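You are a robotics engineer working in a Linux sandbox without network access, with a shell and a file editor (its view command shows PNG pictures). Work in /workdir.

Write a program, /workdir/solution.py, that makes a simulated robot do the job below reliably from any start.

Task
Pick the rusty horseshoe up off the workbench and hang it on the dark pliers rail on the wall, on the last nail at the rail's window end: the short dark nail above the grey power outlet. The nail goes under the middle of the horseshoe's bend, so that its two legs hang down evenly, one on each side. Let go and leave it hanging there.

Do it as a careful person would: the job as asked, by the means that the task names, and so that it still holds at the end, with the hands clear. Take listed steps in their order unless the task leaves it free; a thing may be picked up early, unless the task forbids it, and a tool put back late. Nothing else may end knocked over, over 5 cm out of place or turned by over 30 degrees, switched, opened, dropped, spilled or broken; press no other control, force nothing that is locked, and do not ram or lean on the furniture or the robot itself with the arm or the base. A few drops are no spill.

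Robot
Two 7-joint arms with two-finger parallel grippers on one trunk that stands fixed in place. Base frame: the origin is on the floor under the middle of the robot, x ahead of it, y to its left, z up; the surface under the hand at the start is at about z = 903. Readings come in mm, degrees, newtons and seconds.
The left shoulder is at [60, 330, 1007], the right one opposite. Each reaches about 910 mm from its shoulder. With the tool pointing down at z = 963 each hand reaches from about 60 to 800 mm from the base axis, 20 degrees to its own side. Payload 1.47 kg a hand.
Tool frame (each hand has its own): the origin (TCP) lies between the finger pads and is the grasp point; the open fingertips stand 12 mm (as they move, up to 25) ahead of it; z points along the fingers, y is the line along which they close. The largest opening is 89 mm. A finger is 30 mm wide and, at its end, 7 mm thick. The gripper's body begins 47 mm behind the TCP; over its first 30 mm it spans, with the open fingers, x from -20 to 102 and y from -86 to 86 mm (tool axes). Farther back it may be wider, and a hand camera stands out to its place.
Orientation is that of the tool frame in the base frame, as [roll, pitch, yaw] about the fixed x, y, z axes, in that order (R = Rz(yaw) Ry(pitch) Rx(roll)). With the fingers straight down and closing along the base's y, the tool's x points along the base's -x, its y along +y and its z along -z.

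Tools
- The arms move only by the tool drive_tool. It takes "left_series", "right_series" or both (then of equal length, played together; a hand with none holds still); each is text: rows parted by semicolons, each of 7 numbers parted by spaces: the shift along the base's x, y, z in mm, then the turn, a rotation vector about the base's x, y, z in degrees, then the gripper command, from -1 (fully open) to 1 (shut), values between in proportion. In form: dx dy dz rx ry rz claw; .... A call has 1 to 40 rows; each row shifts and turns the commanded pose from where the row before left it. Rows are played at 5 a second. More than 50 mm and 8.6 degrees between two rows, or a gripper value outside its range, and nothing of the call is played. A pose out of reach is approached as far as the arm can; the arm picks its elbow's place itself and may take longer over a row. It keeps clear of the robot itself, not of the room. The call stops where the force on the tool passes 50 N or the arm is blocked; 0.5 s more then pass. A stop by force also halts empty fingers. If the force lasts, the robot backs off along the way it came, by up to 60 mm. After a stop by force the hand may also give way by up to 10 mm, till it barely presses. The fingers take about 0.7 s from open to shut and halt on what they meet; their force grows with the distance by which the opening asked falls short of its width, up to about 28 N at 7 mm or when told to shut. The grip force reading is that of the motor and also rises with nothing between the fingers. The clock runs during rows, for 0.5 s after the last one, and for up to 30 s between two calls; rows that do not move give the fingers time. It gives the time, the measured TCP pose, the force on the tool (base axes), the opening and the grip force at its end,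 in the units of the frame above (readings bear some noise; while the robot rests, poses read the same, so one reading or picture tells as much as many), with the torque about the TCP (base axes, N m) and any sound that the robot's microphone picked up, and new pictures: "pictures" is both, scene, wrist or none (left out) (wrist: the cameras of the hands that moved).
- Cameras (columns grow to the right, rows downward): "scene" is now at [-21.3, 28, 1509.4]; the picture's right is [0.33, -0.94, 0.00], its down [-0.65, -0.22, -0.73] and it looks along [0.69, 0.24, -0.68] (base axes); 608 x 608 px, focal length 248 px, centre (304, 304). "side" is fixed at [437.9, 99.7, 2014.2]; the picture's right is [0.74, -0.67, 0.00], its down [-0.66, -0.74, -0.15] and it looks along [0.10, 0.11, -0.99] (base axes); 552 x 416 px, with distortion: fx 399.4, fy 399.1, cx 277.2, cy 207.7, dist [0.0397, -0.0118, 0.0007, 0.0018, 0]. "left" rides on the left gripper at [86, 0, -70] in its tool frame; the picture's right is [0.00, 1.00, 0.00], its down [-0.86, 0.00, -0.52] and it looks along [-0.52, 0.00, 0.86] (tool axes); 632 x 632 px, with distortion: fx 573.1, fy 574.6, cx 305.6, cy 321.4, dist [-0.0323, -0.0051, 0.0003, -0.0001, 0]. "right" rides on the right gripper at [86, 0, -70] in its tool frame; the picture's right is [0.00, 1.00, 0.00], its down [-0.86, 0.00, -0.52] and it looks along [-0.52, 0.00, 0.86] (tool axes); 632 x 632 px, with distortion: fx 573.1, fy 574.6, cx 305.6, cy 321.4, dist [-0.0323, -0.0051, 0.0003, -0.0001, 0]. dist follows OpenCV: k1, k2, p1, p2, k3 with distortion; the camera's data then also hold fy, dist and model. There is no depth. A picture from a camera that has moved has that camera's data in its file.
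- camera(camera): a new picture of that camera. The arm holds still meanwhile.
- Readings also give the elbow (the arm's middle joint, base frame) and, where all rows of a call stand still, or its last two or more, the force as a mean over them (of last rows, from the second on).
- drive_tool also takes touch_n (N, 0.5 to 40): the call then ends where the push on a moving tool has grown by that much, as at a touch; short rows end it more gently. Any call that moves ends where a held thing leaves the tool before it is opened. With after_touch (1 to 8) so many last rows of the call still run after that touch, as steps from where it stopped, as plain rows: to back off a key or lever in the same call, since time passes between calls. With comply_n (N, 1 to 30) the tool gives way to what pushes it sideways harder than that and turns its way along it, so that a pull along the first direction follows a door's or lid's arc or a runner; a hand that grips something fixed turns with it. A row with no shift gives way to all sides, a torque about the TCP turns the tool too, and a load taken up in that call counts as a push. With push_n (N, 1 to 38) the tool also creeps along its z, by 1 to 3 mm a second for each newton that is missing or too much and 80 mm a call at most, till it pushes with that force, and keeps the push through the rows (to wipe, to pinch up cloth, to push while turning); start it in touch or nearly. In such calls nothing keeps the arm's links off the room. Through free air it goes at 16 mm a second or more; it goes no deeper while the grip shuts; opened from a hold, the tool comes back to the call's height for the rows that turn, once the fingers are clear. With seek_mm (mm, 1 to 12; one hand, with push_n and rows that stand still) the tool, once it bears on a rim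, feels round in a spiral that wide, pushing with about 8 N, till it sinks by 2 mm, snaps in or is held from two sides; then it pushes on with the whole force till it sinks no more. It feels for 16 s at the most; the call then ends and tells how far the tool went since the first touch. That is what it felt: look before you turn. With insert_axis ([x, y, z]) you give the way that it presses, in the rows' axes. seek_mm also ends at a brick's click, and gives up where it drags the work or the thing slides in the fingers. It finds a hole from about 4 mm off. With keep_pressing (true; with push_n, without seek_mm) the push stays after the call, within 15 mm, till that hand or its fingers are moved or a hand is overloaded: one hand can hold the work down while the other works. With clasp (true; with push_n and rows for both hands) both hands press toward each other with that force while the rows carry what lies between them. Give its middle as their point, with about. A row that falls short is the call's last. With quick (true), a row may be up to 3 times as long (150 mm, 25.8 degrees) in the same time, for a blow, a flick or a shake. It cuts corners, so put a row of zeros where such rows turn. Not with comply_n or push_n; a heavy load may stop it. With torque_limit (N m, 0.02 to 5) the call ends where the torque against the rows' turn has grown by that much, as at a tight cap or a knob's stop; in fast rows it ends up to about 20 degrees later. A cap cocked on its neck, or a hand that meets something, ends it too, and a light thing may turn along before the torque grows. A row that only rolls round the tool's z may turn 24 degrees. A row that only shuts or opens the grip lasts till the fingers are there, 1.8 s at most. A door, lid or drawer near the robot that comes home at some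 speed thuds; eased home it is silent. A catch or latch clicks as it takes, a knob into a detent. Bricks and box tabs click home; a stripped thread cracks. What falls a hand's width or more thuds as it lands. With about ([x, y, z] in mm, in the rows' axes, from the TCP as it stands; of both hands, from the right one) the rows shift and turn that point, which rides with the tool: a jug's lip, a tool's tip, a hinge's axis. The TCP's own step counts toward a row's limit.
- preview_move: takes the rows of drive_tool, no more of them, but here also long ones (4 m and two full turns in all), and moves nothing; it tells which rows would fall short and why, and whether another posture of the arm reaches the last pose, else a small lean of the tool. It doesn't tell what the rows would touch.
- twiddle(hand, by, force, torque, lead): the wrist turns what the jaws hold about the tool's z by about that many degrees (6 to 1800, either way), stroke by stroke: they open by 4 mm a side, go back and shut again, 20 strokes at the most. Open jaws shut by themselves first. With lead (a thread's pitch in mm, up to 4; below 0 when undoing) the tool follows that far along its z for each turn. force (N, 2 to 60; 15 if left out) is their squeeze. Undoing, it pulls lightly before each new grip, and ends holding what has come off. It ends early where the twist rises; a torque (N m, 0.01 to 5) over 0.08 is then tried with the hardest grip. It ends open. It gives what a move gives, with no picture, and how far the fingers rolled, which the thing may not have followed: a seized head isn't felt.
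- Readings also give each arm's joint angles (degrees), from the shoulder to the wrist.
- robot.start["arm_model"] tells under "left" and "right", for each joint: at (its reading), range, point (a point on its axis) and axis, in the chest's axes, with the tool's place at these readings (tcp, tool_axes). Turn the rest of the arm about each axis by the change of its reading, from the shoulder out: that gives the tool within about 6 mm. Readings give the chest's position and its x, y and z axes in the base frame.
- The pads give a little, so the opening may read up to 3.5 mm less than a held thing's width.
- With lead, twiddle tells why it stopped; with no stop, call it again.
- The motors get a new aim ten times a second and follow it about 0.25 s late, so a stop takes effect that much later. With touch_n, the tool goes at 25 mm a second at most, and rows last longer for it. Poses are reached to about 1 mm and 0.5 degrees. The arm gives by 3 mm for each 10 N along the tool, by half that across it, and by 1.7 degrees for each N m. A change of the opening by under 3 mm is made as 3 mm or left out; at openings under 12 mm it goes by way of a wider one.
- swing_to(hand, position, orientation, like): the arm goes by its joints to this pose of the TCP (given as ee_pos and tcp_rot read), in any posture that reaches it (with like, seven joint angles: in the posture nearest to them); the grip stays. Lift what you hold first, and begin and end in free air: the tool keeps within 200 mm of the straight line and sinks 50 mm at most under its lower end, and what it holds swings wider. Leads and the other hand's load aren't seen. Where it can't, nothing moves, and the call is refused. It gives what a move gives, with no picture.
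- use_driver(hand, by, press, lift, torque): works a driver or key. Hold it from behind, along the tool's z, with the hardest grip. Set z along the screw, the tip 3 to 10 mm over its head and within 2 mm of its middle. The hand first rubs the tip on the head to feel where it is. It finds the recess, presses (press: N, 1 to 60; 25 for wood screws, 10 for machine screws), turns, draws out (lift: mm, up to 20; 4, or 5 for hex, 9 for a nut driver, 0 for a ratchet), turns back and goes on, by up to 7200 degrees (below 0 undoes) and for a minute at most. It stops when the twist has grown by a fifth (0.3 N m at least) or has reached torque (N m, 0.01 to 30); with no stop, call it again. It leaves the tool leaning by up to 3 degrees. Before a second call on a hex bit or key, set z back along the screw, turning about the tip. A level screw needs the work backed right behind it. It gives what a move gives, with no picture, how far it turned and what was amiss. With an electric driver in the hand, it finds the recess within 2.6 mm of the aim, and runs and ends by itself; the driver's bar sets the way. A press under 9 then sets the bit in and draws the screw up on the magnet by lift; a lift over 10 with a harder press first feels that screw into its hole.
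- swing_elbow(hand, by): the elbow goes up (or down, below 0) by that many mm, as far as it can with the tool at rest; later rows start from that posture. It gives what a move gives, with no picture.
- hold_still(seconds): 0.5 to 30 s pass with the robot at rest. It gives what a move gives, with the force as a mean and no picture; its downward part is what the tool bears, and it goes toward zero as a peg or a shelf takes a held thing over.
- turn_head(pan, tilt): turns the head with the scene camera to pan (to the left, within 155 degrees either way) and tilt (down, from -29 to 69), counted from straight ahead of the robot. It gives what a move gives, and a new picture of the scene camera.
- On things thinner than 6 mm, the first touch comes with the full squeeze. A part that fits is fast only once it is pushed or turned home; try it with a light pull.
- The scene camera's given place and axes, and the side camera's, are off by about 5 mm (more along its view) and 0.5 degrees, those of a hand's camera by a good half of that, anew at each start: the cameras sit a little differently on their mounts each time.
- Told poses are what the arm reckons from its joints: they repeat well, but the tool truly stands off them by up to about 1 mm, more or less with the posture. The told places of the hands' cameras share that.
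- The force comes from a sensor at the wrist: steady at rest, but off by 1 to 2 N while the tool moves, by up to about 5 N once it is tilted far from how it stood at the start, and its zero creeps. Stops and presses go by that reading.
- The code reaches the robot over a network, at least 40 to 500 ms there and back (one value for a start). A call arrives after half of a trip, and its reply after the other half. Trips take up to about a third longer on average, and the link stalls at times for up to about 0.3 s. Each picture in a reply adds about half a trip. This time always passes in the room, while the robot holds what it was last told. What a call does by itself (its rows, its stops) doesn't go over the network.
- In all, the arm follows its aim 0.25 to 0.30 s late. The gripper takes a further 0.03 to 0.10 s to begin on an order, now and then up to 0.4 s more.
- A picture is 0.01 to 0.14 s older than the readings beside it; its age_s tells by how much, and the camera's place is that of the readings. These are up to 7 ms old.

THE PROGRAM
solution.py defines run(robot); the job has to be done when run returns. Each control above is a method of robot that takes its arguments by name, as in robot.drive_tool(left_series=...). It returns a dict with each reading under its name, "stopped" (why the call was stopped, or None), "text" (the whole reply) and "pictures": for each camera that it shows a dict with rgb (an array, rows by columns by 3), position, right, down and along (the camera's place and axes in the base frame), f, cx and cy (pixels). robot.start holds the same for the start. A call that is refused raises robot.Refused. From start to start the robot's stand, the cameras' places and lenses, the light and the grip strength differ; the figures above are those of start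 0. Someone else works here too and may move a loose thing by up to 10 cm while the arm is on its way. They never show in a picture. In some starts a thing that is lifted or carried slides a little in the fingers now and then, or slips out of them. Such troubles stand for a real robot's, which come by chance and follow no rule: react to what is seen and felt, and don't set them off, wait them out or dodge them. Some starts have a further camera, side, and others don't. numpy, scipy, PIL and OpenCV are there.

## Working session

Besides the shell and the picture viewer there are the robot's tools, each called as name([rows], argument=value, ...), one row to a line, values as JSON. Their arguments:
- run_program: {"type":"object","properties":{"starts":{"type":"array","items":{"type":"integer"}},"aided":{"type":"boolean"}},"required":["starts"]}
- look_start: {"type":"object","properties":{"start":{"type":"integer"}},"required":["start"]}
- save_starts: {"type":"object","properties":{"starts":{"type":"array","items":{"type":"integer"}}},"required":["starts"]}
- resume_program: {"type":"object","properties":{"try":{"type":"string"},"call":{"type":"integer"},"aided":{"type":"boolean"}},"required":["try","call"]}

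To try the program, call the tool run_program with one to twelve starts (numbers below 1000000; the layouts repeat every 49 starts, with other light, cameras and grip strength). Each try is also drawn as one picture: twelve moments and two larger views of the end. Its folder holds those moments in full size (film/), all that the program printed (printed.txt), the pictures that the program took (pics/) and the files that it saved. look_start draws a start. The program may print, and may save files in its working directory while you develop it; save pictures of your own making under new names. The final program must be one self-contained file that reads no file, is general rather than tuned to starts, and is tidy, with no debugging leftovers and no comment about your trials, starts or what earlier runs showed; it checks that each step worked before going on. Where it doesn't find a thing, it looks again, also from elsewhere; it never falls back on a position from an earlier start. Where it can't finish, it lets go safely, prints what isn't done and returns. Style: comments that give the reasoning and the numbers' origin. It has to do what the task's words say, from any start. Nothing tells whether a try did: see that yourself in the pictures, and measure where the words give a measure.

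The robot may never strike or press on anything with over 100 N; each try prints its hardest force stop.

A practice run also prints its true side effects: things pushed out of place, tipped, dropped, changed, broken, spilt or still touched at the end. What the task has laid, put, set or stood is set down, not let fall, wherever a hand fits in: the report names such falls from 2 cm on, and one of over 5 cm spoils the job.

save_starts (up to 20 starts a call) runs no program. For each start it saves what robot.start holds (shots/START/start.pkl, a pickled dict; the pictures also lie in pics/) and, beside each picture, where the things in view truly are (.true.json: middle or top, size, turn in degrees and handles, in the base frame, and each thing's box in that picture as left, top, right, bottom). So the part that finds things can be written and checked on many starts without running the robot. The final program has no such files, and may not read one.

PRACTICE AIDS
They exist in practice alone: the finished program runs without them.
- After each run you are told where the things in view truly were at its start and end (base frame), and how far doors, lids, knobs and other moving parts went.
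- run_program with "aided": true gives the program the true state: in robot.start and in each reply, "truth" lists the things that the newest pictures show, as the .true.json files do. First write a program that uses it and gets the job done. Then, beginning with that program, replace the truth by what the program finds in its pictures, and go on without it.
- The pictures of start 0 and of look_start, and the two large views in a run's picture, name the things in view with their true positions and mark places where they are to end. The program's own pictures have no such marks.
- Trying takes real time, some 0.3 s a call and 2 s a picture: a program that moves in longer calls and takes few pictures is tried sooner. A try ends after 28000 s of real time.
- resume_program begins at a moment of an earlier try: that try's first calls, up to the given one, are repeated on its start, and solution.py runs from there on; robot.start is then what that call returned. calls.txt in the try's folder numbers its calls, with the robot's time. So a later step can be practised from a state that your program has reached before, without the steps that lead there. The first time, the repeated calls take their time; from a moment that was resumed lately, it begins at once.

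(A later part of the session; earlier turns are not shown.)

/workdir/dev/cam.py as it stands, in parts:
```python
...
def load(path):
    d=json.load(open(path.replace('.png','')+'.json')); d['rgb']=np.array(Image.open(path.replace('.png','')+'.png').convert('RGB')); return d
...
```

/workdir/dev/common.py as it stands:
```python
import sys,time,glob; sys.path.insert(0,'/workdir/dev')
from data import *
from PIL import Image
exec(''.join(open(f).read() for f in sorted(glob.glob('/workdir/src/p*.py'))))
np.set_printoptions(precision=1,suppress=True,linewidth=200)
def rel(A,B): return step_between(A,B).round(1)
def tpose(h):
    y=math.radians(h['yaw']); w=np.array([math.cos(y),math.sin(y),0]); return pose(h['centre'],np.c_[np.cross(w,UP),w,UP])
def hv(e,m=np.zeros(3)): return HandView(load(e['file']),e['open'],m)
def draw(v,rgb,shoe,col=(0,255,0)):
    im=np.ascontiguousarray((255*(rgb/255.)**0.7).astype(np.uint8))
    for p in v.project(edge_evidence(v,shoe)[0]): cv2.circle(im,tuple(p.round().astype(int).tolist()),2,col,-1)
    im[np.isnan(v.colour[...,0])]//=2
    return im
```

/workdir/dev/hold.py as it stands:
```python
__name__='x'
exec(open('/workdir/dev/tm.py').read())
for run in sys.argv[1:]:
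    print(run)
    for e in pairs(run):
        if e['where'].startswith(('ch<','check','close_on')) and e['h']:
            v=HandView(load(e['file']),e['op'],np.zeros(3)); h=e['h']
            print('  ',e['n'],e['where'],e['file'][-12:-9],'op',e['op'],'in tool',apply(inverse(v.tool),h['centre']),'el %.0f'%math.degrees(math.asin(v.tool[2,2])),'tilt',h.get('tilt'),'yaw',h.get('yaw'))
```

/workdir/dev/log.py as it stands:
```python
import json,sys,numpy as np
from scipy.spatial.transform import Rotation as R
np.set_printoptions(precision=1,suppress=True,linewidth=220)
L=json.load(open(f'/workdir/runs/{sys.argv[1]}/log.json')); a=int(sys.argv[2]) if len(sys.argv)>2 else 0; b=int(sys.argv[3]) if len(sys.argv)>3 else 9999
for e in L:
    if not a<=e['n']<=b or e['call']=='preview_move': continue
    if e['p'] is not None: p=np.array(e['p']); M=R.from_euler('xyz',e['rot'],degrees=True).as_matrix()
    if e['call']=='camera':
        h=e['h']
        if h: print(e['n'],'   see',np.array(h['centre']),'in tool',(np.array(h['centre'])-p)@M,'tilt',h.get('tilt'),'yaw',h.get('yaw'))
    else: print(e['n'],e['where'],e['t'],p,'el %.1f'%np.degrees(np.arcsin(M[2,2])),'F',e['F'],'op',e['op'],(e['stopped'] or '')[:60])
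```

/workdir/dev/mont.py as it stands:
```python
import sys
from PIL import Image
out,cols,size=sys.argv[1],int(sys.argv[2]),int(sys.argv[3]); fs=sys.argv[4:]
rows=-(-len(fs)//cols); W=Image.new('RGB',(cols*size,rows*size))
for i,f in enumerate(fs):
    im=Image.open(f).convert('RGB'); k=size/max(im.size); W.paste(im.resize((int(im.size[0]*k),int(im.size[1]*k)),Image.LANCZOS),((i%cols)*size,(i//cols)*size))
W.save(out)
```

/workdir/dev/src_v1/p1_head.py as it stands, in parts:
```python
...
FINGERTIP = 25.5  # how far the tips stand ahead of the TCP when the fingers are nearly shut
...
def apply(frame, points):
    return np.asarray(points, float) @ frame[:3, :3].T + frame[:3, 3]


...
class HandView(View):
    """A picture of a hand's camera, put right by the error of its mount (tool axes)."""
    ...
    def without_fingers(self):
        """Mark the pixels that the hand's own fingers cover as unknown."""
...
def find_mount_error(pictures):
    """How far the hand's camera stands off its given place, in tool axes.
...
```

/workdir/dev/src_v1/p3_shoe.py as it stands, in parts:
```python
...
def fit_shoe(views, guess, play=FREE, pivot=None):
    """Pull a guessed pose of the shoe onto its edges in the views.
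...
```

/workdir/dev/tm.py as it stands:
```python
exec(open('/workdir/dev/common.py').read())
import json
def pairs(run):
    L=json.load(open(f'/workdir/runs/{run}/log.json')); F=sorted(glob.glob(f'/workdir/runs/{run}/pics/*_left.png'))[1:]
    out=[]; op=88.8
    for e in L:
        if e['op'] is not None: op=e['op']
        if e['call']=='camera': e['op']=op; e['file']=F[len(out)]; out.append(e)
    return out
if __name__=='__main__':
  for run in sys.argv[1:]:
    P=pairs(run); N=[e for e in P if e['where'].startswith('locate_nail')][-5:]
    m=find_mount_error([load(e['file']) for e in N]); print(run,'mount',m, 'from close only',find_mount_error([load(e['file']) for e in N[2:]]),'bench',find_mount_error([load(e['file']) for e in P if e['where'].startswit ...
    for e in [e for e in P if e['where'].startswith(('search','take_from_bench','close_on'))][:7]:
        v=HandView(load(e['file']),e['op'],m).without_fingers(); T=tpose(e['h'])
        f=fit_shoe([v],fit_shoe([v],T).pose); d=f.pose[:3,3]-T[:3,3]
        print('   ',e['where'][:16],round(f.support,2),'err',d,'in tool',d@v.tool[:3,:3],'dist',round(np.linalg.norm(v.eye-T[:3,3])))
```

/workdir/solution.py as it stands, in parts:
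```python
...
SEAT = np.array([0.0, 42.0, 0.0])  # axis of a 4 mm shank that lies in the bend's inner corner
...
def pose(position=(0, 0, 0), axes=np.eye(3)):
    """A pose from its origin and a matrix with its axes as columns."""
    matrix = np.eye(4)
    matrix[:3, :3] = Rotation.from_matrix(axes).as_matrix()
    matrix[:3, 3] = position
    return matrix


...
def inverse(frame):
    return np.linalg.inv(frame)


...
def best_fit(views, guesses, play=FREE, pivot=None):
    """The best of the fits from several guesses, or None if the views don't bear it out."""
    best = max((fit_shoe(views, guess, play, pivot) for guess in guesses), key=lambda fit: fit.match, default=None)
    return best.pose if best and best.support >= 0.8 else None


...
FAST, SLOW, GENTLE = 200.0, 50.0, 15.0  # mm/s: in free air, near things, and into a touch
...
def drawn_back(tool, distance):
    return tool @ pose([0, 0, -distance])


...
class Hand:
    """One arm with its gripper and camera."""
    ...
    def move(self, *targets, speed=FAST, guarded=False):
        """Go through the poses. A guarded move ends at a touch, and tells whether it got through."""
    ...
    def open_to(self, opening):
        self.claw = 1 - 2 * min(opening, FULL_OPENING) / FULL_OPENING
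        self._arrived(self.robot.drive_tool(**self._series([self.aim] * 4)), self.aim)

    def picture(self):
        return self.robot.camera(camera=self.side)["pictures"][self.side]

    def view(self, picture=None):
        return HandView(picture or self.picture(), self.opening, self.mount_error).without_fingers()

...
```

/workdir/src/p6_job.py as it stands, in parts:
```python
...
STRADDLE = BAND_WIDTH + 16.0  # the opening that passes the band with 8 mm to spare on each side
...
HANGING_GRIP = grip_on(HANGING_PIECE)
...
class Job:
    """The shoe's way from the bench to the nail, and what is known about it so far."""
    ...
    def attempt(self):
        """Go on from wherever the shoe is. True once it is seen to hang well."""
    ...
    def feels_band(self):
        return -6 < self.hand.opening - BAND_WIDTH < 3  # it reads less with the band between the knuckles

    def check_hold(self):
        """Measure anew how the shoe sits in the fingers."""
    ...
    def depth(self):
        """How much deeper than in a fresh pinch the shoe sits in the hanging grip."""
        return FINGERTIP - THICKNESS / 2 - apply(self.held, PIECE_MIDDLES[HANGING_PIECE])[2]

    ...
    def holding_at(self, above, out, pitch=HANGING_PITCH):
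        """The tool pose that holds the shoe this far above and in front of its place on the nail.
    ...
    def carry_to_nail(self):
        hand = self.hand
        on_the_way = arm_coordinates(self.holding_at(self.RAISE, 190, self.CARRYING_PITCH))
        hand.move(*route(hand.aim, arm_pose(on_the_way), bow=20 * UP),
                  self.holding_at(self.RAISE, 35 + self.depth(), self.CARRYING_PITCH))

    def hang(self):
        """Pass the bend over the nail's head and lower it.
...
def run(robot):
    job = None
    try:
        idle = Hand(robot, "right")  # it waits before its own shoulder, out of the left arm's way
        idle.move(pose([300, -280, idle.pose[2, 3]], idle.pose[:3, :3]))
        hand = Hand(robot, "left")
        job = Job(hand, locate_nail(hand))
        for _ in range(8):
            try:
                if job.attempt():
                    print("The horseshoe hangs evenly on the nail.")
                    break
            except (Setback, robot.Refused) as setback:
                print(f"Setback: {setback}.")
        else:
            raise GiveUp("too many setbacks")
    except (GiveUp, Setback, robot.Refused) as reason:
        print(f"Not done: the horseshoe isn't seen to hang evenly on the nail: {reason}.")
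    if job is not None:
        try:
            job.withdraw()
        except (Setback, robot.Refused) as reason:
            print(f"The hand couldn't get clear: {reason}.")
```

```bash
cd /workdir; python3 -c "
import json
for e in json.load(open('runs/020_start2/log.json')):
    if e['n']>=58 and e['q']: print(e['n'],e['where'],e['q'],e['stopped'])
"; cat dev/kin.py; python3 -c "
import pickle;s=pickle.load(open('shots/0/start.pkl','rb'));print([j['range'] for j in s['arm_model']['left']['joints']] if 'joints' in s['arm_model']['left'] else s['arm_model']['left'])"
```

```text
59 close_on<take_from_bench [26.8, -9.4, -8.3, 133.7, -1.2, 56.2, -8.5] stopped in row 17 (left hand): the force on the tool changed by as much as was asked; the commanded pose now lies on the row's line, as far along as the tool got
60 close_on<take_from_bench [26.8, -9.5, -8.3, 133.6, -1.2, 56.3, -8.6] None
62 stand_up<su [8.2, -22.4, 8.8, 174.0, -1.9, -68.9, -5.4] None
64 su [126.3, -82.1, -89.0, 159.8, -39.7, -92.9, -92.7] stopped in row 8 (left hand): the arm was blocked (forearm on something outside); the commanded pose is now the measured one
65 withdraw [126.5, -82.1, -89.1, 159.7, -39.8, -93.1, -92.8] None
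66 withdraw [126.5, -82.1, -89.1, 159.7, -39.8, -93.1, -92.8] None
68 withdraw [146.7, -46.7, -84.9, 90.3, 133.4, -93.6, -147.3] None
69 put_down<withdraw [144.0, -49.8, -89.4, 102.7, 129.6, -82.5, -143.7] None
70 put_down<withdraw [143.7, -50.8, -90.4, 105.0, 128.1, -80.1, -142.5] stopped in row 10 (left hand): the force on the tool changed by as much as was asked; the commanded pose now lies on the row's line, as far along as the tool got
71 let_go<put_down [143.7, -50.8, -90.3, 105.0, 128.1, -80.1, -142.5] None
72 let_go<put_down [144.9, -48.7, -84.8, 95.4, 131.5, -90.1, -145.3] None
73 withdraw [146.3, -47.0, -84.3, 90.4, 133.1, -93.7, -147.2] None
74 withdraw [167.7, -22.6, -131.5, 68.8, 163.1, -94.9, -175.1] None
75 withdraw [167.1, -21.9, -131.0, 69.2, 163.3, -94.6, -175.1] None
76 withdraw [166.4, -21.3, -130.5, 68.9, 163.5, -94.6, -175.5] None
77 withdraw [166.0, -21.3, -130.1, 68.5, 163.7, -94.7, -175.6] None
78 withdraw [165.2, -20.4, -129.6, 68.7, 164.0, -94.4, -175.8] None
79 withdraw [164.6, -19.8, -129.1, 68.8, 164.2, -94.2, -175.9] None
80 withdraw [164.7, -20.0, -128.9, 67.9, 163.9, -95.0, -175.8] None
import sys; sys.path.insert(0,'/workdir/dev')
from common import *
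import pickle
from scipy.optimize import least_squares
S=pickle.load(open('/workdir/shots/0/start.pkl','rb')); M=S['arm_model']['left']; CH=np.array([0,0,1006.9])
AT=np.array(M['at']); RG=np.array(M['range']); P=np.array(M['point'])+CH; AX=unit(M['axis'])
T0=pose(np.array(M['tcp'])+CH,np.array(M['tool_axes']).T)
def fk(q):
    T=np.eye(4); pts=[]
    for i in range(7):
        pts.append(apply(T,P[i]))
        T=T@pose(P[i])@turned(AX[i]*(q[i]-AT[i]))@pose(-P[i])
    return T@T0,np.array(pts)
def ik(T,q0,w=0.01):
    f=lambda q:np.r_[step_between(fk(q)[0],T)*[1,1,1,5,5,5],w*(q-q0)]
    r=least_squares(f,np.clip(q0,RG[:,0]+3.1,RG[:,1]-3.1),bounds=(RG[:,0]+3,RG[:,1]-3))
    return r.x,np.linalg.norm(r.fun[:6])
if __name__=='__main__':
    for reach in (385,420,450,500):
      for z in (1060,1100,1140,1190):
        p=SHOULDER+reach*outward(np.array([411,176,0.])); p[2]=z
        T=arm_pose(np.r_[p,8,-75]); q,e=ik(T,np.array([22,0,0,60,0,-38,-75.]))
        print(reach,z,q,round(e,1),'elbow',fk(q)[1][3],'wrist',fk(q)[1][4])
{'at': [62.07, -31.08, -20.64, 80.05, -13.43, 128.56, -144.39], 'range': [[-175.0, 175.0], [-116.0, 118.0], [-175.0, 175.0], [-3.0, 181.0], [-175.0, 175.0], [-95.0, 178.0], [-175.0, 175.0]], 'point': [[60.0, 330.0, 0.0], [60.0, 330.0, 0.0], [-10.8, 463.7, 250.9], [25.2, 435.1, 276.3], [214.9, 321.1, 548.9], [214.9, 321.1, 548.9], [276.7, 276.6, 451.9]], 'axis': [[0.0, 0.0, -1.0], [0.8835, 0.4683, 0.0], [0.2418, -0.4562, -0.8564], [0.6854, 0.705, -0.182], [-0.6347, 0.456, -0.6239], [0.5838, 0.8119, -0.0005], [-0.0002, 0.0008, 1.0]], 'slides': [False, False, False, False, False, False, False], 'tcp': [276.7, 276.5, 302.1], 'tool_axes': [[-1.0, 0.0018, -0.0002], [0.0018, 1.0, -0.0008], [0.0002, -0.0008, -1.0]]}
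```

```bash
cd /workdir; cat > dev/deep.py <<'E'

TRUE_HOLD = 1
_at = Job.attempt
DEPTHS = [14, 30, 46]
def at(self):
    done = _at(self)
    if not done or not DEPTHS: return done
    hand = self.hand; shoe = best_fit([hand.view()], [self.nail @ pose(-SEAT - [0, 0, self.BEHIND_HEAD])])
    d = DEPTHS.pop(0); print('DEPTH', d)
    tool = shoe @ HANGING_GRIP
    hand.open_to(STRADDLE); hand.move(drawn_back(tool, 40), speed=SLOW)
    hand.move(drawn_back(tool, -d), speed=GENTLE, guarded=True); hand.open_to(0)
    self.held = inverse(hand.pose) @ shoe; self.check_hold()
    hand.move(self.holding_at(self.RAISE, 0), self.holding_at(self.RAISE, 35 + self.depth()), speed=GENTLE)
    self.check_hold()
    hand.move(self.holding_at(self.RAISE, 190, 7)); self.check_hold()
    hand.move(self.holding_at(self.RAISE + 50, 250, 7)); self.check_hold()
    self.carry_to_nail(); self.hang()
    return False
Job.attempt = at
E
sed -i 's/for _ in range(8):/for _ in range(12):/' src/p6_job.py
cat src/p*.py dev/deep.py dev/trace.py > solution.py
```

```text
(no output)
```

run_program(starts=[7], aided=true)

```text
start 7: the program ran to its end; ended at 215 s after 119 calls; force stops 0; side effects: horseshoe is still touched; picture: runs/021_start7/film.png
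truly, at the start (base frame, mm): horseshoe middle [365.0, 98.0, 907.0], turned -90.0 degrees; pincers nail top [884.0, 150.0, 1215.0], turned -90.0 degrees; rivet box middle [344.0, -67.0, 922.0], turned -94.0 degrees; rubber glove middle [382.0, 300.0, 915.0]; flashlight button middle [534.0, 5.0, 953.0], slid to -0.0 (shut 0.0, open 3.0); jar lid middle [558.0, -191.0, 999.0], turned -90.0 degrees; flashlight middle [526.0, -28.0, 927.0], turned -104.0 degrees; jar middle [558.0, -191.0, 953.0], turned -90.0 degrees
truly, at the end (base frame, mm): horseshoe middle [320.0, 321.0, 1196.0], turned 34.0 degrees; pincers nail top [884.0, 150.0, 1215.0], turned -90.0 degrees; rubber glove middle [382.0, 300.0, 915.0]; rubber glove middle [602.0, 329.0, 916.0]; jar lid middle [558.0, -191.0, 999.0], turned -90.0 degrees; rivet box middle [344.0, -67.0, 922.0], turned -94.0 degrees; wooden dowel middle [688.0, 346.0, 909.0], turned -94.0 degrees; jar middle [558.0, -191.0, 953.0], turned -90.0 degrees; started nail middle [556.0, -450.0, 969.0], slid to 0.0 (shut 0.0, open 22.0); dark blue vise jaw middle [427.0, 798.0, 1000.0], slid to -0.0 (shut -60.0, open 44.0)
truly, parts that move: flashlight button slides from 0 (shut) to 3 (open) mm: -0 at the start, -0 to -0 on the way, -0 at the end; started nail slides from 0 (shut) to 22 (open) mm: 0 at the start, 0 to 0 on the way, 0 at the end; purple pliers jaw turns from 0 (shut) to 28 (open) degrees: 0 at the start, 0 to 0 on the way, 0 at the end; third grey pliers jaw turns from 0 (shut) to 28 (open) degrees: 0 at the start, 0 to 0 on the way, 0 at the end; second red pliers jaw turns from 0 (shut) to 28 (open) degrees: 0.2 at the start, 0.2 to 0.2 on the way, 0.2 at the end; dark blue vise jaw slides from -60 (shut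) to 44 (open) mm: -0 at the start, -0 to -0 on the way, -0 at the end
   [22] shoe at [364.9  97.8 907.3] yaw -90 tilt 1 grip hang
   [33] hold: depth -0.0 tilt 0.0 off [113.8 -91.9 478.2]
   [35] hold: depth 4.7 tilt 0.0 off [-0.7  8.7 39.6]
   [37] hold: depth 4.8 tilt 0.0 off [-0.4 -0.   0.8]
   [47] hangs [ 0.1  0.1 -5.8] -0.4
DEPTH 14
   [53] hold: depth 13.2 tilt 0.0 off [-0.3  0.1  2.4]
   [55] hold: depth 12.6 tilt 0.0 off [ 0.9  9.1 47.4]
   [57] hold: depth 16.6 tilt 0.0 off [  1.4   8.7 194. ]
   [59] hold: depth 16.9 tilt 0.0 off [  0.4  59.  250.6]
   [61] hold: depth 23.2 tilt 0.0 off [ 0.8  8.8 58.2]
   [63] hold: depth 23.7 tilt 0.0 off [-0.7 -0.1  1.3]
   [73] hangs [ 0.1  0.2 -4.8] -0.9
DEPTH 30
   [79] hold: depth 29.2 tilt 0.0 off [-0.3  0.3  3.1]
   [81] hold: depth 29.4 tilt 0.0 off [ 1.7  9.7 65.7]
   [83] hold: depth 31.8 tilt 0.0 off [ -0.    9.6 194.7]
   [85] hold: depth 31.7 tilt 0.0 off [  1.   59.6 251.3]
Setback: slipped out.
Not done: the horseshoe isn't seen to hang evenly on the nail: the horseshoe wasn't found within reach.
```

```bash
cd /workdir; python3 dev/log.py 021_start7 76 100; python3 dev/hold.py 021_start7
```

```text
76 at 140.7 [ 818.4  206.8 1159.6] el -0.3 F [0.1, 0.1, 1.1] op 36.4 
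77 at 146.7 [ 888.3  201.8 1160.1] el -0.3 F [-0.6, -0.2, 1.3] op 36.4 
78 at 148.4 [ 888.1  202.5 1160.2] el -0.3 F [-0.1, 1.8, 1.4] op 19.6 
79    see [ 877.  148. 1172.] in tool [ 8.3 55.7 -7.8] tilt 90 yaw 101.0
80 at 155.7 [ 827.5  202.4 1171.3] el 2.9 F [-0.2, 0.6, -1.7] op 19.2 
81    see [ 817.  147. 1182.] in tool [ 8.7 56.2 -7.8] tilt 93 yaw -177.0
82 at 158.2 [ 704.4  203.5 1173.1] el 7.0 F [0.1, 0.1, -1.7] op 19.2 
83    see [ 691.  148. 1182.] in tool [  7.7  56.3 -10.2] tilt 98 yaw 180.0
84 at 160.4 [ 647.4  202.4 1223.9] el 7.0 F [-0.2, 0.3, -1.9] op 19.2 
85    see [ 634.  147. 1232.] in tool [  6.9  56.2 -10.4] tilt 98 yaw 180.0
86 carry_to_nail<at 163.4 [ 830.6  203.  1173.7] el 7.3 F [0.0, 0.2, -1.3] op 13.6 
87 withdraw 164.9 [ 830.5  202.8 1174.9] el 7.3 F [-0.1, 0.0, -2.0] op 13.6 
88 withdraw 166.5 [ 830.5  202.8 1174.4] el 7.1 F [0.0, 0.3, -1.6] op 25.6 
89 withdraw 168.5 [ 800.9  204.1 1170.6] el 7.1 F [-0.1, 0.3, -2.0] op 25.6 
90 withdraw 171.2 [ 550.8  246.4 1170.6] el 7.4 F [-0.1, -0.1, -1.2] op 25.6 
91 withdraw 173.1 [ 551.2  245.7 1169.9] el 7.4 F [-0.1, 0.1, -2.0] op 88.8 
92 swing<look_at_nail 175.2 [ 622.6  152.9 1183.7] el 0.2 F [-0.1, 0.2, -2.2] op 88.8 
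93 look_at_nail 177.2 [ 772.5  153.4 1183.4] el 0.3 F [0.2, 0.2, -1.6] op 88.8 
94    see [ 721.  123. 1152.] in tool [-11.6  41.9 -51.7] tilt 78 yaw -119.0
95 look_at_nail 179.5 [ 783.4   97.4 1208.6] el 0.3 F [-0.3, 0.4, -1.8] op 88.8 
96    see [ 733.   66. 1177.] in tool [-11.2  42.9 -50.6] tilt 79 yaw -121.0
97 withdraw 182.3 [ 752.7   97.6 1209.4] el 0.4 F [-0.1, 0.4, -1.5] op 88.8 
98 withdraw 184.7 [ 534.1  171.5 1208.8] el 0.4 F [0.2, 0.6, -1.5] op 88.8 
99 withdraw 186.1 [ 534.4  171.4 1208.9] el 0.4 F [0.2, 0.2, -1.7] op 88.8 
100 swing<search_bench 188.3 [ 624.8  194.8 1163.7] el -28.0 F [0.2, 0.3, -1.9] op 88.8 
021_start7
   31 close_on<take_from_bench 038 op 20.0 in tool [ 7.5 55.1 20.5] el -90 tilt 0 yaw -90.0
   33 ch<check 041 op 20.0 in tool [ 7.8 54.8 21.5] el 7 tilt 97 yaw -126.0
   35 ch<check 043 op 20.0 in tool [ 7.1 54.9 16.8] el 7 tilt 98 yaw 178.0
   37 ch<check 046 op 20.0 in tool [ 7.4 55.4 16.7] el 3 tilt 95 yaw 175.0
   53 ch<check 067 op 19.6 in tool [ 8.7 54.9  8.3] el 0 tilt 90 yaw 179.0
   55 ch<check 070 op 19.6 in tool [ 8.1 54.7  8.9] el 3 tilt 93 yaw -173.0
   57 ch<check 072 op 19.6 in tool [ 7.9 55.5  4.9] el 7 tilt 98 yaw -179.0
   59 ch<check 074 op 19.6 in tool [ 7.2 55.2  4.6] el 7 tilt 98 yaw -179.0
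   61 ch<check 077 op 19.6 in tool [ 7.3 55.4 -1.7] el 7 tilt 99 yaw -178.0
   63 ch<check 080 op 19.6 in tool [ 7.4 54.8 -2.2] el 3 tilt 95 yaw -179.0
   79 ch<check 100 op 19.6 in tool [ 8.5 54.8 -7.7] el -0 tilt 90 yaw 101.0
   81 ch<check 102 op 19.2 in tool [ 8.3 55.6 -7.9] el 3 tilt 93 yaw -177.0
   83 ch<check 105 op 19.2 in tool [  7.5  55.4 -10.3] el 7 tilt 98 yaw 180.0
   85 ch<check 107 op 19.2 in tool [  6.6  55.4 -10.2] el 7 tilt 98 yaw 180.0
```

View /workdir/runs/021_start7/film.png

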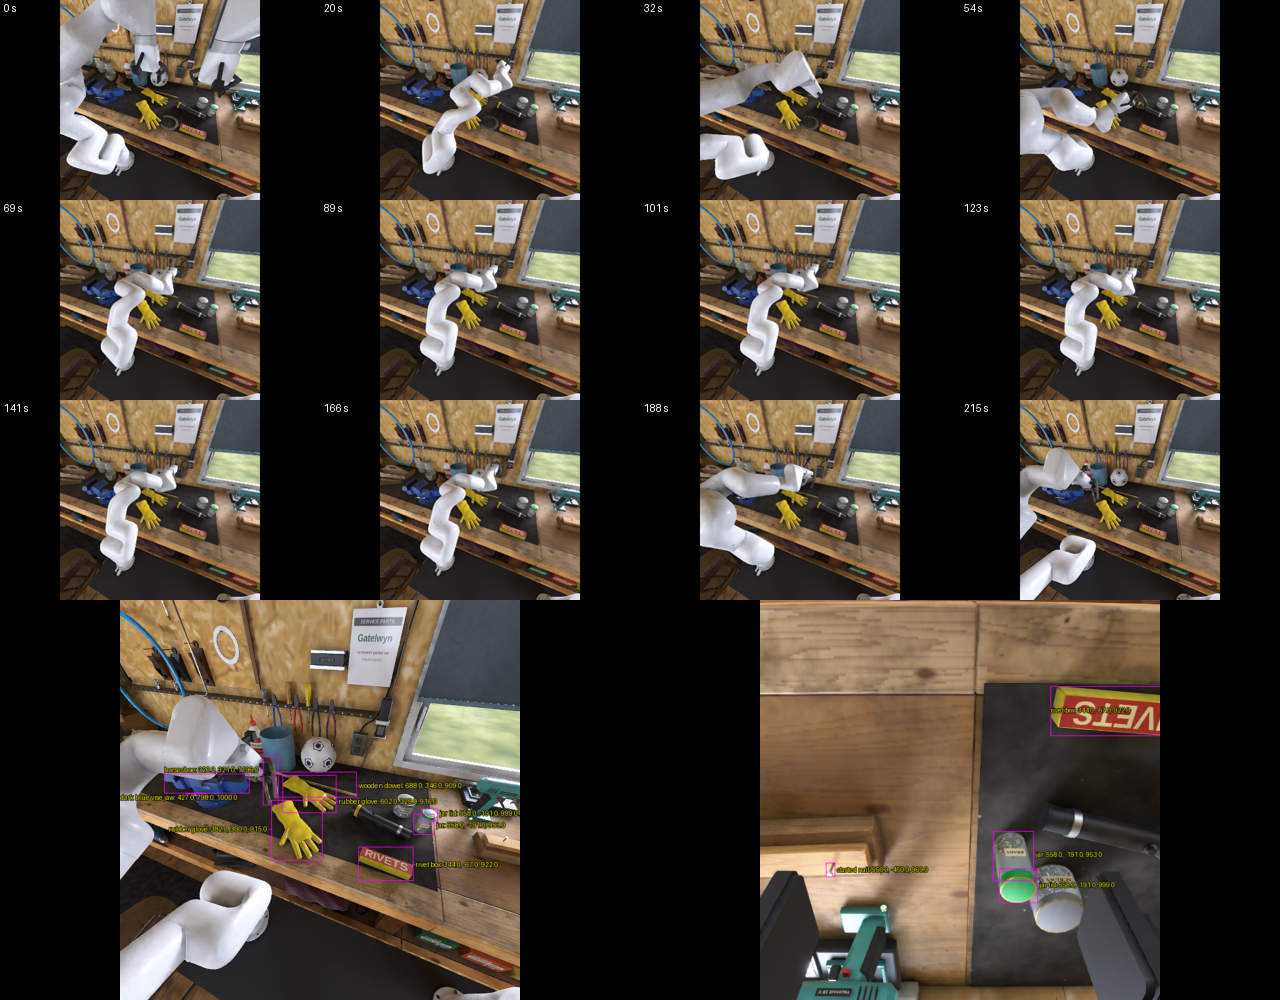

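```bash
cd /workdir; sed -i 's/return -6 < self.hand.opening - BAND_WIDTH < 3/return -15 < self.hand.opening - BAND_WIDTH < 3/' src/p6_job.py
cat > dev/res.py <<'E'

TRUE_HOLD = 1
def run(robot):
    hand = Hand(robot, 'left'); hand.claw = 1.0
    nail = pose([872.3, 150, 1214.5], np.array([[0,-1,0],[0,0,1],[-1,0,0.]]).T)
    job = Job(hand, nail); job.among_things = True
    job.held = inverse(HANGING_GRIP)
    hand.open_to(0)
    job.check_hold()
    hand.move(job.holding_at(10, 190, 7)); job.check_hold()
    job.carry_to_nail(); job.hang()
    hand.picture()
    job.attempt()
E
cat src/p*.py dev/res.py dev/trace.py > solution.py; sed -n 84,90p runs/021_start7/calls.txt | cut -c1-150
```

```text
84 160.4 s drive_tool
85 160.7 s camera
86 163.4 s drive_tool
87 164.9 s drive_tool
88 166.5 s drive_tool
89 168.5 s drive_tool
90 171.2 s drive_tool
```

resume_program(try="021_start7", call=86, aided=true)

```text
start 7: the program crashed; ended at 198 s after 19 calls; force stops 0; side effects: horseshoe is still touched; picture: runs/022_start7/film.png
truly, at the start (base frame, mm): horseshoe middle [365.0, 98.0, 907.0], turned -90.0 degrees; pincers nail top [884.0, 150.0, 1215.0], turned -90.0 degrees; rivet box middle [344.0, -67.0, 922.0], turned -94.0 degrees; rubber glove middle [382.0, 300.0, 915.0]; flashlight button middle [534.0, 5.0, 953.0], slid to -0.0 (shut 0.0, open 3.0); jar lid middle [558.0, -191.0, 999.0], turned -90.0 degrees; flashlight middle [526.0, -28.0, 927.0], turned -104.0 degrees; jar middle [558.0, -191.0, 953.0], turned -90.0 degrees
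truly, at the end (base frame, mm): horseshoe middle [772.0, 148.0, 1183.0], turned 165.0 degrees; pincers nail top [884.0, 150.0, 1215.0], turned -90.0 degrees; combination pliers middle [890.0, 307.0, 1175.0], turned 77.0 degrees; purple pliers jaw middle [890.0, 327.0, 1170.0], turned to 0.0 degrees (shut 0.0, open 28.0); work lamp middle [912.0, 65.0, 1209.0], turned -90.0 degrees; slip-joint pliers middle [890.0, 392.0, 1173.0], turned 77.0 degrees; third grey pliers jaw middle [890.0, 412.0, 1170.0], turned to 0.0 degrees (shut 0.0, open 28.0); soccer ball middle [825.0, 361.0, 1001.0], turned -70.0 degrees; screwdriver middle [915.0, 450.0, 1230.0], turned 90.0 degrees; parts packet middle [936.0, 165.0, 1462.0], turned 90.0 degrees; bit holder middle [921.0, 350.0, 1426.0], turned -90.0 degrees; flat-nose pliers middle [890.0, 498.0, 1183.0], turned -75.0 degrees; second red pliers jaw middle [890.0, 516.0, 1182.0], turned to 0.2 degrees (shut 0.0, open 28.0); wooden dowel middle [688.0, 346.0, 909.0], turned -94.0 degrees; rubber glove middle [602.0, 329.0, 916.0]; awl middle [915.0, 560.0, 1230.0], turned 90.0 degrees
truly, parts that move: flashlight button slides from 0 (shut) to 3 (open) mm: -0 at the start, -0 to -0 on the way, -0 at the end; started nail slides from 0 (shut) to 22 (open) mm: 0 at the start, 0 to 0 on the way, 0 at the end; purple pliers jaw turns from 0 (shut) to 28 (open) degrees: 0 at the start, 0 to 0 on the way, 0 at the end; third grey pliers jaw turns from 0 (shut) to 28 (open) degrees: 0 at the start, 0 to 0 on the way, 0 at the end; second red pliers jaw turns from 0 (shut) to 28 (open) degrees: 0.2 at the start, 0.2 to 0.2 on the way, 0.2 at the end
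   [2] hold: depth 75.2 tilt 0.0 off [ -6.2  -2.8 110.4]
   [4] hold: depth 75.6 tilt 0.0 off [ -0.2  11.4 190.7]
   [6] hold: depth 75.8 tilt 0.0 off [  0.5  10.8 111.4]
   [8] hold: depth 75.7 tilt 0.0 off [ 0.6 11.6 19.2]
   [11] hold: depth 73.8 tilt 0.0 off [ 2.4  9.2 15.9]
   [14] hold: depth 73.3 tilt 0.0 off [-1.5 11.5 14.1]
   [17] hold: depth 72.7 tilt 0.0 off [ 0.1 11.3 13. ]
Traceback (most recent call last):
  File "solution.py", line 1052, in run
    _inner(T)
    ~~~~~~^^^
  File "solution.py", line 1005, in run
    job.carry_to_nail(); job.hang()
                         ~~~~~~~~^^
  File "solution.py", line 893, in hang
    raise Setback("the nail wasn't felt under the bend")
<run_path>.Setback: the nail wasn't felt under the bend
```

```bash
cd /workdir; python3 dev/log.py 022_start7; ls runs/022_start7/pics | head -30; python3 dev/mont.py dev/m.png 3 500 $(ls runs/022_start7/pics/*_left.png | tail -7 | head -6)
```

```text
1  164.9 [ 830.4  202.7 1174.9] el 7.3 F [-0.1, 0.0, -2.0] op 13.6 
2    see [ 775.  155. 1170.] in tool [ -0.1  49.7 -53.8] tilt 109 yaw 168.0
3  167.2 [ 750.2  196.1 1188.4] el 6.6 F [-0.3, 0.3, -1.4] op 13.6 
4    see [ 694.  149. 1184.] in tool [ -0.2  49.2 -54.5] tilt 109 yaw 167.0
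5 carry_to_nail 169.8 [ 829.9  195.5 1188.1] el 6.8 F [0.0, 0.4, -1.7] op 13.6 
6    see [ 774.  148. 1184.] in tool [  0.1  49.7 -54.1] tilt 109 yaw 168.0
7 hang 177.5 [ 919.3  195.8 1185.4] el 3.1 F [0.2, 0.1, -1.7] op 13.2 stopped in row 32 (left hand): the force on the tool changed
8    see [ 863.  148. 1184.] in tool [ -0.6  49.9 -54.5] tilt 106 yaw 167.0
9 hang 179.7 [ 916.7  196.3 1183.5] el 2.9 F [0.0, 0.1, -1.5] op 13.2 
10 hang 181.4 [ 920.5  196.  1182.1] el 2.7 F [0.0, 0.4, -1.9] op 12.7 stopped in row 5 (left hand): the force on the tool changed 
11    see [ 866.  147. 1183.] in tool [  1.3  51.  -52.6] tilt 106 yaw 164.0
12 hang 183.5 [ 917.9  199.4 1184.4] el 2.8 F [-0.3, 0.1, -1.6] op 12.7 
13 hang 185.1 [ 922.   199.1 1184. ] el 3.0 F [-2.2, 0.4, -2.9] op 12.7 stopped in row 4 (left hand): the force on the tool changed 
14    see [ 868.  150. 1184.] in tool [  0.6  51.1 -52.1] tilt 106 yaw 164.0
15 hang 187.1 [ 919.   197.3 1183.7] el 2.9 F [-0.1, 0.3, -1.9] op 12.7 
16 hang 188.7 [ 922.4  198.3 1183.4] el 2.9 F [-0.1, 0.5, -1.8] op 12.7 stopped in row 4 (left hand): the force on the tool changed 
17    see [ 869.  148. 1184.] in tool [  0.7  52.2 -51.6] tilt 107 yaw 163.0
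18 hang 190.8 [ 919.3  197.6 1182.6] el 3.3 F [0.1, 0.2, -1.9] op 12.7 
19 hang 198.2 [ 825.4  197.5 1182.6] el 3.1 F [-0.2, 0.4, -1.6] op 12.7 
111_left.json
111_left.png
114_left.json
114_left.png
116_left.json
116_left.png
119_left.json
119_left.png
122_left.json
122_left.png
125_left.json
125_left.png
129_left.json
129_left.png
```

View /workdir/dev/m.png

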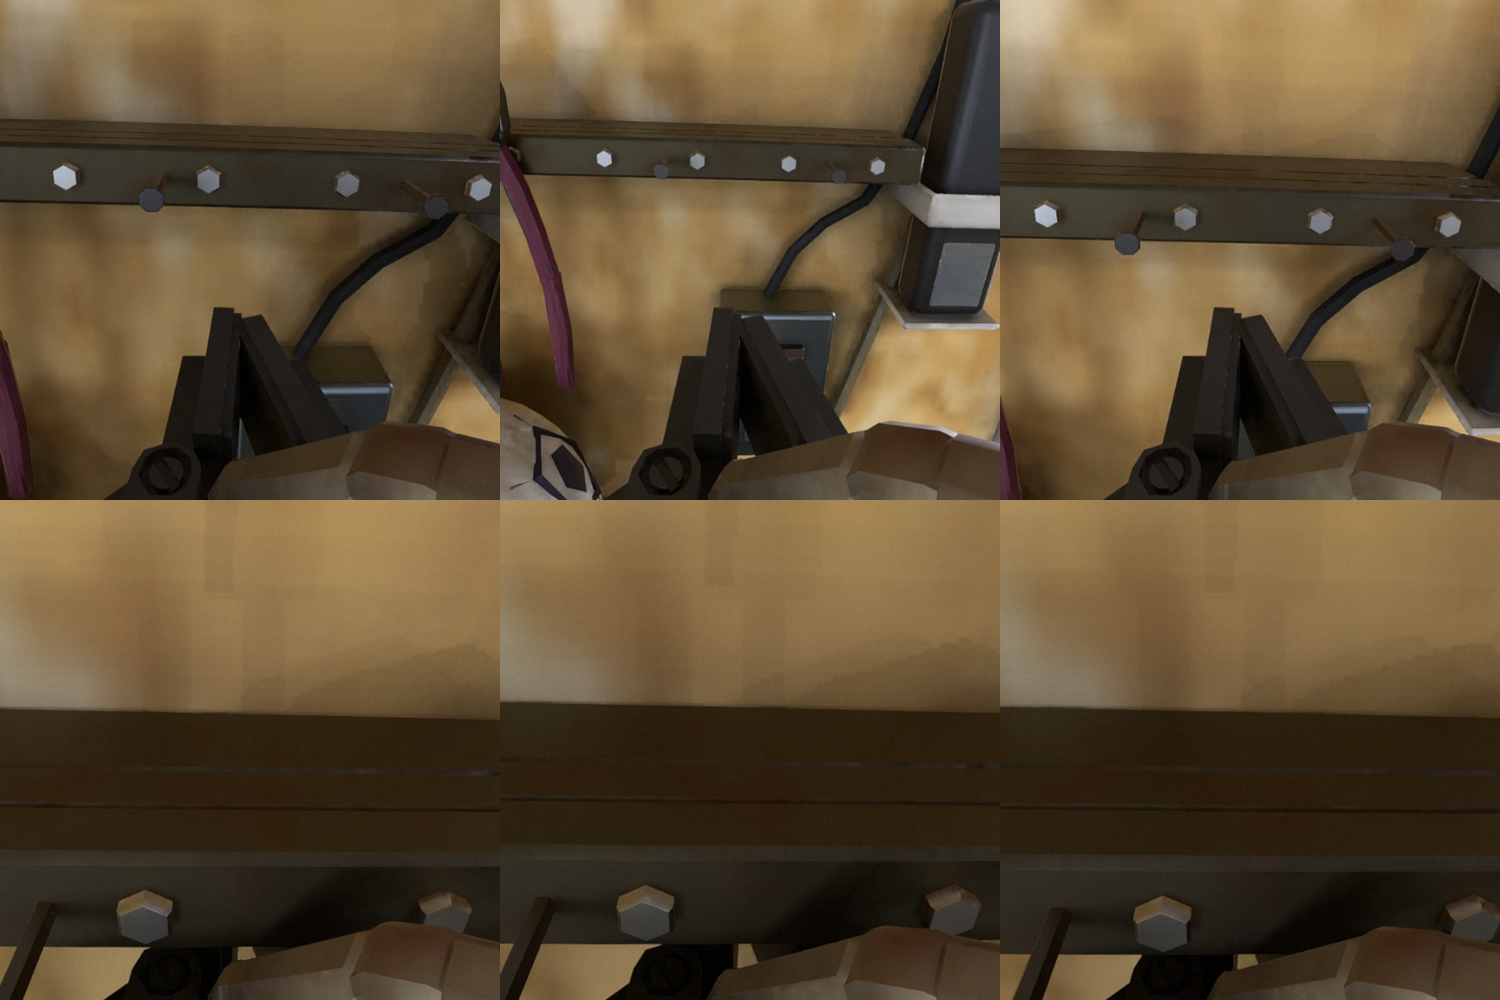

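```bash
cd /workdir; cat > dev/tc.py <<'E'
__name__='x'
exec(open('/workdir/dev/tm.py').read())
PLAY=np.array([3,0.15,3,3,2,0.2])
def fits(view):
    base=view.tool@inverse(HANGING_GRIP); out=[]
    for d in range(-4,50,4):
        g=view.tool@pose([0,0,-d])@inverse(HANGING_GRIP)
        pinch=view.tool@pose([0,0,FINGERTIP-4-d])
        f=fit_shoe([view],g,PLAY,pinch); H=inverse(view.tool)@f.pose
        out.append((f.match,f.support,H))
    return sorted(out,key=lambda o:-o[0])
for run in sys.argv[1:]:
    P=pairs(run); N=[e for e in P if e['where'].startswith('locate_nail')][-5:]
    m=find_mount_error([load(e['file']) for e in N]); print(run,m)
    for e in P:
        if e['where'].startswith(('ch<','check')) and e['h']:
            v=HandView(load(e['file']),e['op'],m).without_fingers(); T=apply(inverse(v.tool),e['h']['centre'])
            F=fits(v); b=F[0]; r=next((f for f in F if np.linalg.norm(apply(f[2],SEAT)-apply(b[2],SEAT))>3),(0,0,np.eye(4)))
            rv=lambda H:Rotation.from_matrix((H@HANGING_GRIP)[:3,:3]).as_rotvec(degrees=True)
            print(f"  {e['n']:3d} op {e['op']} T",T,'err',b[2][:3,3]-T,'rot',rv(b[2]),f'm {b[0]:.2f} s {b[1]:.2f} | rival m {r[0]:.2f} s {r[1]:.2f}',apply(r[2],SEAT)-apply(b[2],SEAT))
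E
python3 dev/tc.py 018_start5 019_start0 019_start2 019_start4 019_start7 019_start8 021_start7
```

```text
018_start5 [ 1.9 -0.5 -6.1]
   46 op 19.9 T [ 7.8 55.4 20.6] err [ 0.9 -0.2 -0. ] rot [-0.3 -0.3  0. ] m 1.01 s 1.00 | rival m 0.83 s 1.00 [ 1.6 -0.1 -4.2]
   48 op 19.9 T [ 8.1 55.6 20.4] err [ 0.9 -0.4 -0.7] rot [-0.8 -0.3  0. ] m 0.72 s 1.00 | rival m 0.59 s 1.00 [ 2.4 -0.  -5. ]
   50 op 19.9 T [ 8.  56.  20.5] err [ 0.8 -0.7 -0.2] rot [-0.6 -0.2  0. ] m 0.74 s 1.00 | rival m 0.61 s 1.00 [ 2.1 -0.  -3.5]
019_start0 [ 1.1 -1.9  0.2]
   77 op 20.0 T [ 7.7 55.1 21.7] err [0.9 0.1 0.2] rot [ 0.1 -0.4  0. ] m 0.95 s 1.00 | rival m 0.68 s 1.00 [ 3.3 -0.1 -4.9]
   79 op 20.0 T [ 6.6 55.2 17.3] err [ 1.9  0.1 -2. ] rot [-0.4  1.6  0. ] m 0.88 s 1.00 | rival m 0.70 s 1.00 [-3.7 -0.   5.3]
   81 op 20.0 T [ 6.2 54.6 17.3] err [1.  0.6 0.5] rot [0.1 0.8 0. ] m 0.79 s 1.00 | rival m 0.69 s 1.00 [ 2.2 -0.1 -5.8]
019_start2 [-0.5  0.   0.9]
   33 op 19.9 T [10.  55.5 21.8] err [-0.3 -0.2 -1.2] rot [-0.6 -0.1  0.1] m 1.02 s 1.00 | rival m 0.71 s 1.00 [ 1.7 -0.2 -2.6]
   35 op 19.9 T [ 9.6 56.5 21.5] err [ 0.8 -1.2 -1.3] rot [ 0.5  0.5 -0. ] m 0.69 s 1.00 | rival m 0.67 s 1.00 [ 1.8 -0.1 -5.9]
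   37 op 19.9 T [ 9.7 56.3 21.1] err [-0.3 -1.   0.2] rot [-0.2 -0.4  0. ] m 0.73 s 1.00 | rival m 0.66 s 1.00 [ 2.2 -0.1 -2.8]
019_start4 [ 1.  -0.8 -0.9]
   33 op 20.0 T [ 5.4 55.2 25.2] err [ 2.9 -0.  -1.4] rot [-0.  -2.2  0. ] m 1.05 s 1.00 | rival m 0.91 s 1.00 [ 1.4 -0.1 -3.1]
   85 op 20.0 T [ 8.2 54.1 22.3] err [ 1.2  1.1 -1.4] rot [-1.  -0.7 -0. ] m 1.02 s 1.00 | rival m 0.92 s 1.00 [ 2.8 -0.1 -7.2]
   87 op 20.0 T [ 7.9 55.4 22.8] err [ 1.9 -0.2 -2.2] rot [-0.8 -0.3 -0. ] m 0.75 s 1.00 | rival m 0.69 s 1.00 [ 3.5 -0.1 -7.7]
   89 op 20.0 T [ 8.1 55.1 22.7] err [ 3.   0.1 -2.8] rot [ 0.8  1.  -0. ] m 0.69 s 1.00 | rival m 0.67 s 0.92 [-1.7 -0.   2.9]
019_start7 [-0.6 -2.8  1.8]
   33 op 20.0 T [ 7.4 54.9 21.6] err [ 1.4  0.3 -0.9] rot [-0.1 -0.2  0. ] m 1.06 s 1.00 | rival m 0.00 s 0.00 [  0.9   0.  -11.3]
   35 op 20.0 T [ 8.  55.6 21.9] err [ 0.9 -0.4 -2.1] rot [-0.8 -0.  -0. ] m 0.75 s 1.00 | rival m 0.71 s 1.00 [ 2.1 -0.  -4.4]
   37 op 20.0 T [ 8.3 55.  21.5] err [-0.3  0.3  0.4] rot [ 0.1 -0.6  0. ] m 0.76 s 1.00 | rival m 0.60 s 1.00 [ 2.5 -0.1 -3.3]
019_start8 [-1.4  0.4  4.6]
   33 op 19.9 T [ 7.1 56.6 25.7] err [ 0.9 -1.4 -1. ] rot [ 1.1 -2.1 -0. ] m 1.02 s 1.00 | rival m 0.72 s 1.00 [ 3.  -0.  -4.7]
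   85 op 19.9 T [ 5.6 56.3 25.5] err [ 2.3 -1.2 -1. ] rot [ 0.1 -4.1  0. ] m 1.05 s 1.00 | rival m 0.83 s 1.00 [ 4.4 -0.  -6.6]
  115 op 19.9 T [ 6.  57.  21.2] err [ 2.7 -1.8 -0.2] rot [ 0.1 -0.4 -0. ] m 1.01 s 1.00 | rival m 0.86 s 1.00 [ 1.9 -0.1 -3.5]
  117 op 19.9 T [ 5.2 56.5 18.6] err [ 3.2 -1.2 -1.7] rot [-0.8  1.  -0. ] m 0.84 s 1.00 | rival m 0.75 s 1.00 [ 3.2 -0.  -4.4]
  119 op 19.9 T [ 5.  56.5 18.5] err [ 2.  -1.3  0.5] rot [-0.4 -0.1 -0. ] m 0.72 s 1.00 | rival m 0.71 s 1.00 [ 1.8 -0.1 -3.1]
021_start7 [-0.6 -2.8  1.8]
   33 op 20.0 T [ 7.8 54.8 21.5] err [ 0.7  0.5 -0.5] rot [-0.3 -0.9  0. ] m 1.07 s 1.00 | rival m 0.00 s 0.00 [  1.3  -0.  -12.2]
   35 op 20.0 T [ 7.1 54.9 16.8] err [ 1.5  0.4 -2.3] rot [-0.9  1.   0. ] m 0.87 s 1.00 | rival m 0.73 s 1.00 [-3.7 -0.   5.4]
   37 op 20.0 T [ 7.4 55.4 16.7] err [ 0.9 -0.2 -1.5] rot [-0.6  0.9 -0. ] m 0.79 s 1.00 | rival m 0.66 s 1.00 [-2.7  0.1  3.8]
   53 op 19.6 T [ 8.7 54.9  8.3] err [-3.2  0.3  4.2] rot [-1.4 -0.   0. ] m 0.73 s 1.00 | rival m 0.58 s 0.90 [-4.1 -0.   5.4]
   55 op 19.6 T [ 8.1 54.7  8.9] err [-4.3  0.5  4.8] rot [-1.5 -1.5  0. ] m 0.65 s 1.00 | rival m 0.62 s 1.00 [ 2.2  0.  -3. ]
   57 op 19.6 T [ 7.9 55.5  4.9] err [-3.7 -0.3  7.5] rot [-2.1  1.2  0. ] m 0.23 s 0.56 | rival m 0.13 s 0.36 [4.7 0.1 9.9]
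   59 op 19.6 T [ 7.2 55.2  4.6] err [-3.2 -0.   7.5] rot [-2.8  0.8  0. ] m 0.27 s 0.56 | rival m 0.11 s 0.38 [ 9.6  0.1 16. ]
   61 op 19.6 T [ 7.3 55.4 -1.7] err [ 6.6 -0.3 30.2] rot [-0.8 -1.6 -0. ] m 0.23 s 0.62 | rival m 0.03 s 0.18 [ -0.8   0.1 -11.8]
   63 op 19.6 T [ 7.4 54.8 -2.2] err [ 6.5  0.4 32. ] rot [ 0.7 -0.5 -0. ] m 0.19 s 0.46 | rival m 0.08 s 0.36 [ -0.8   0.1 -12.3]
   79 op 19.6 T [ 8.5 54.8 -7.7] err [ 6.1  0.4 31.9] rot [-0.  -2.1 -0. ] m 0.30 s 0.67 | rival m 0.12 s 0.45 [-3.1  0.1 -9.1]
   81 op 19.2 T [ 8.3 55.6 -7.9] err [ 5.2 -0.4 34.6] rot [0.8 0.7 0. ] m 0.22 s 0.58 | rival m 0.17 s 0.50 [ 2.2 -0.1 -3.7]
   83 op 19.2 T [  7.5  55.4 -10.3] err [ 3.4 -0.2 35.7] rot [2.7 1.4 0. ] m 0.30 s 0.64 | rival m 0.25 s 0.55 [ 3.5  0.  -7.3]
   85 op 19.2 T [  6.6  55.4 -10.2] err [ 5.7 -0.2 32.6] rot [ 3.1  0.8 -0. ] m 0.31 s 0.73 | rival m 0.28 s 0.73 [ 1.9 -0.1 -3.6]
```

```bash
cd /workdir; cat > dev/tc2.py <<'E'
__name__='x'
exec(open('/workdir/dev/tm.py').read())
ims=[]
for a in sys.argv[1:]:
    run,ns=a.split(':'); P=pairs(run); N=[e for e in P if e['where'].startswith('locate_nail')][-5:]
    m=find_mount_error([load(e['file']) for e in N])
    for e in P:
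        if str(e['n']) in ns.split(','):
            v=HandView(load(e['file']),e['op'],m).without_fingers(); T=apply(inverse(v.tool),e['h']['centre'])
            H=pose([T[0],55.2,T[2]],inverse(HANGING_GRIP)[:3,:3])
            ims.append(cv2.resize(draw(v,load(e['file'])['rgb'],v.tool@H),(500,500),interpolation=cv2.INTER_AREA))
while len(ims)%3: ims.append(ims[0]*0)
Image.fromarray(np.vstack([np.hstack(ims[i:i+3]) for i in range(0,len(ims),3)])).save('/workdir/dev/m.png')
E
python3 dev/tc2.py 021_start7:37,55,57,61,81,85
```

```text
(no output)
```

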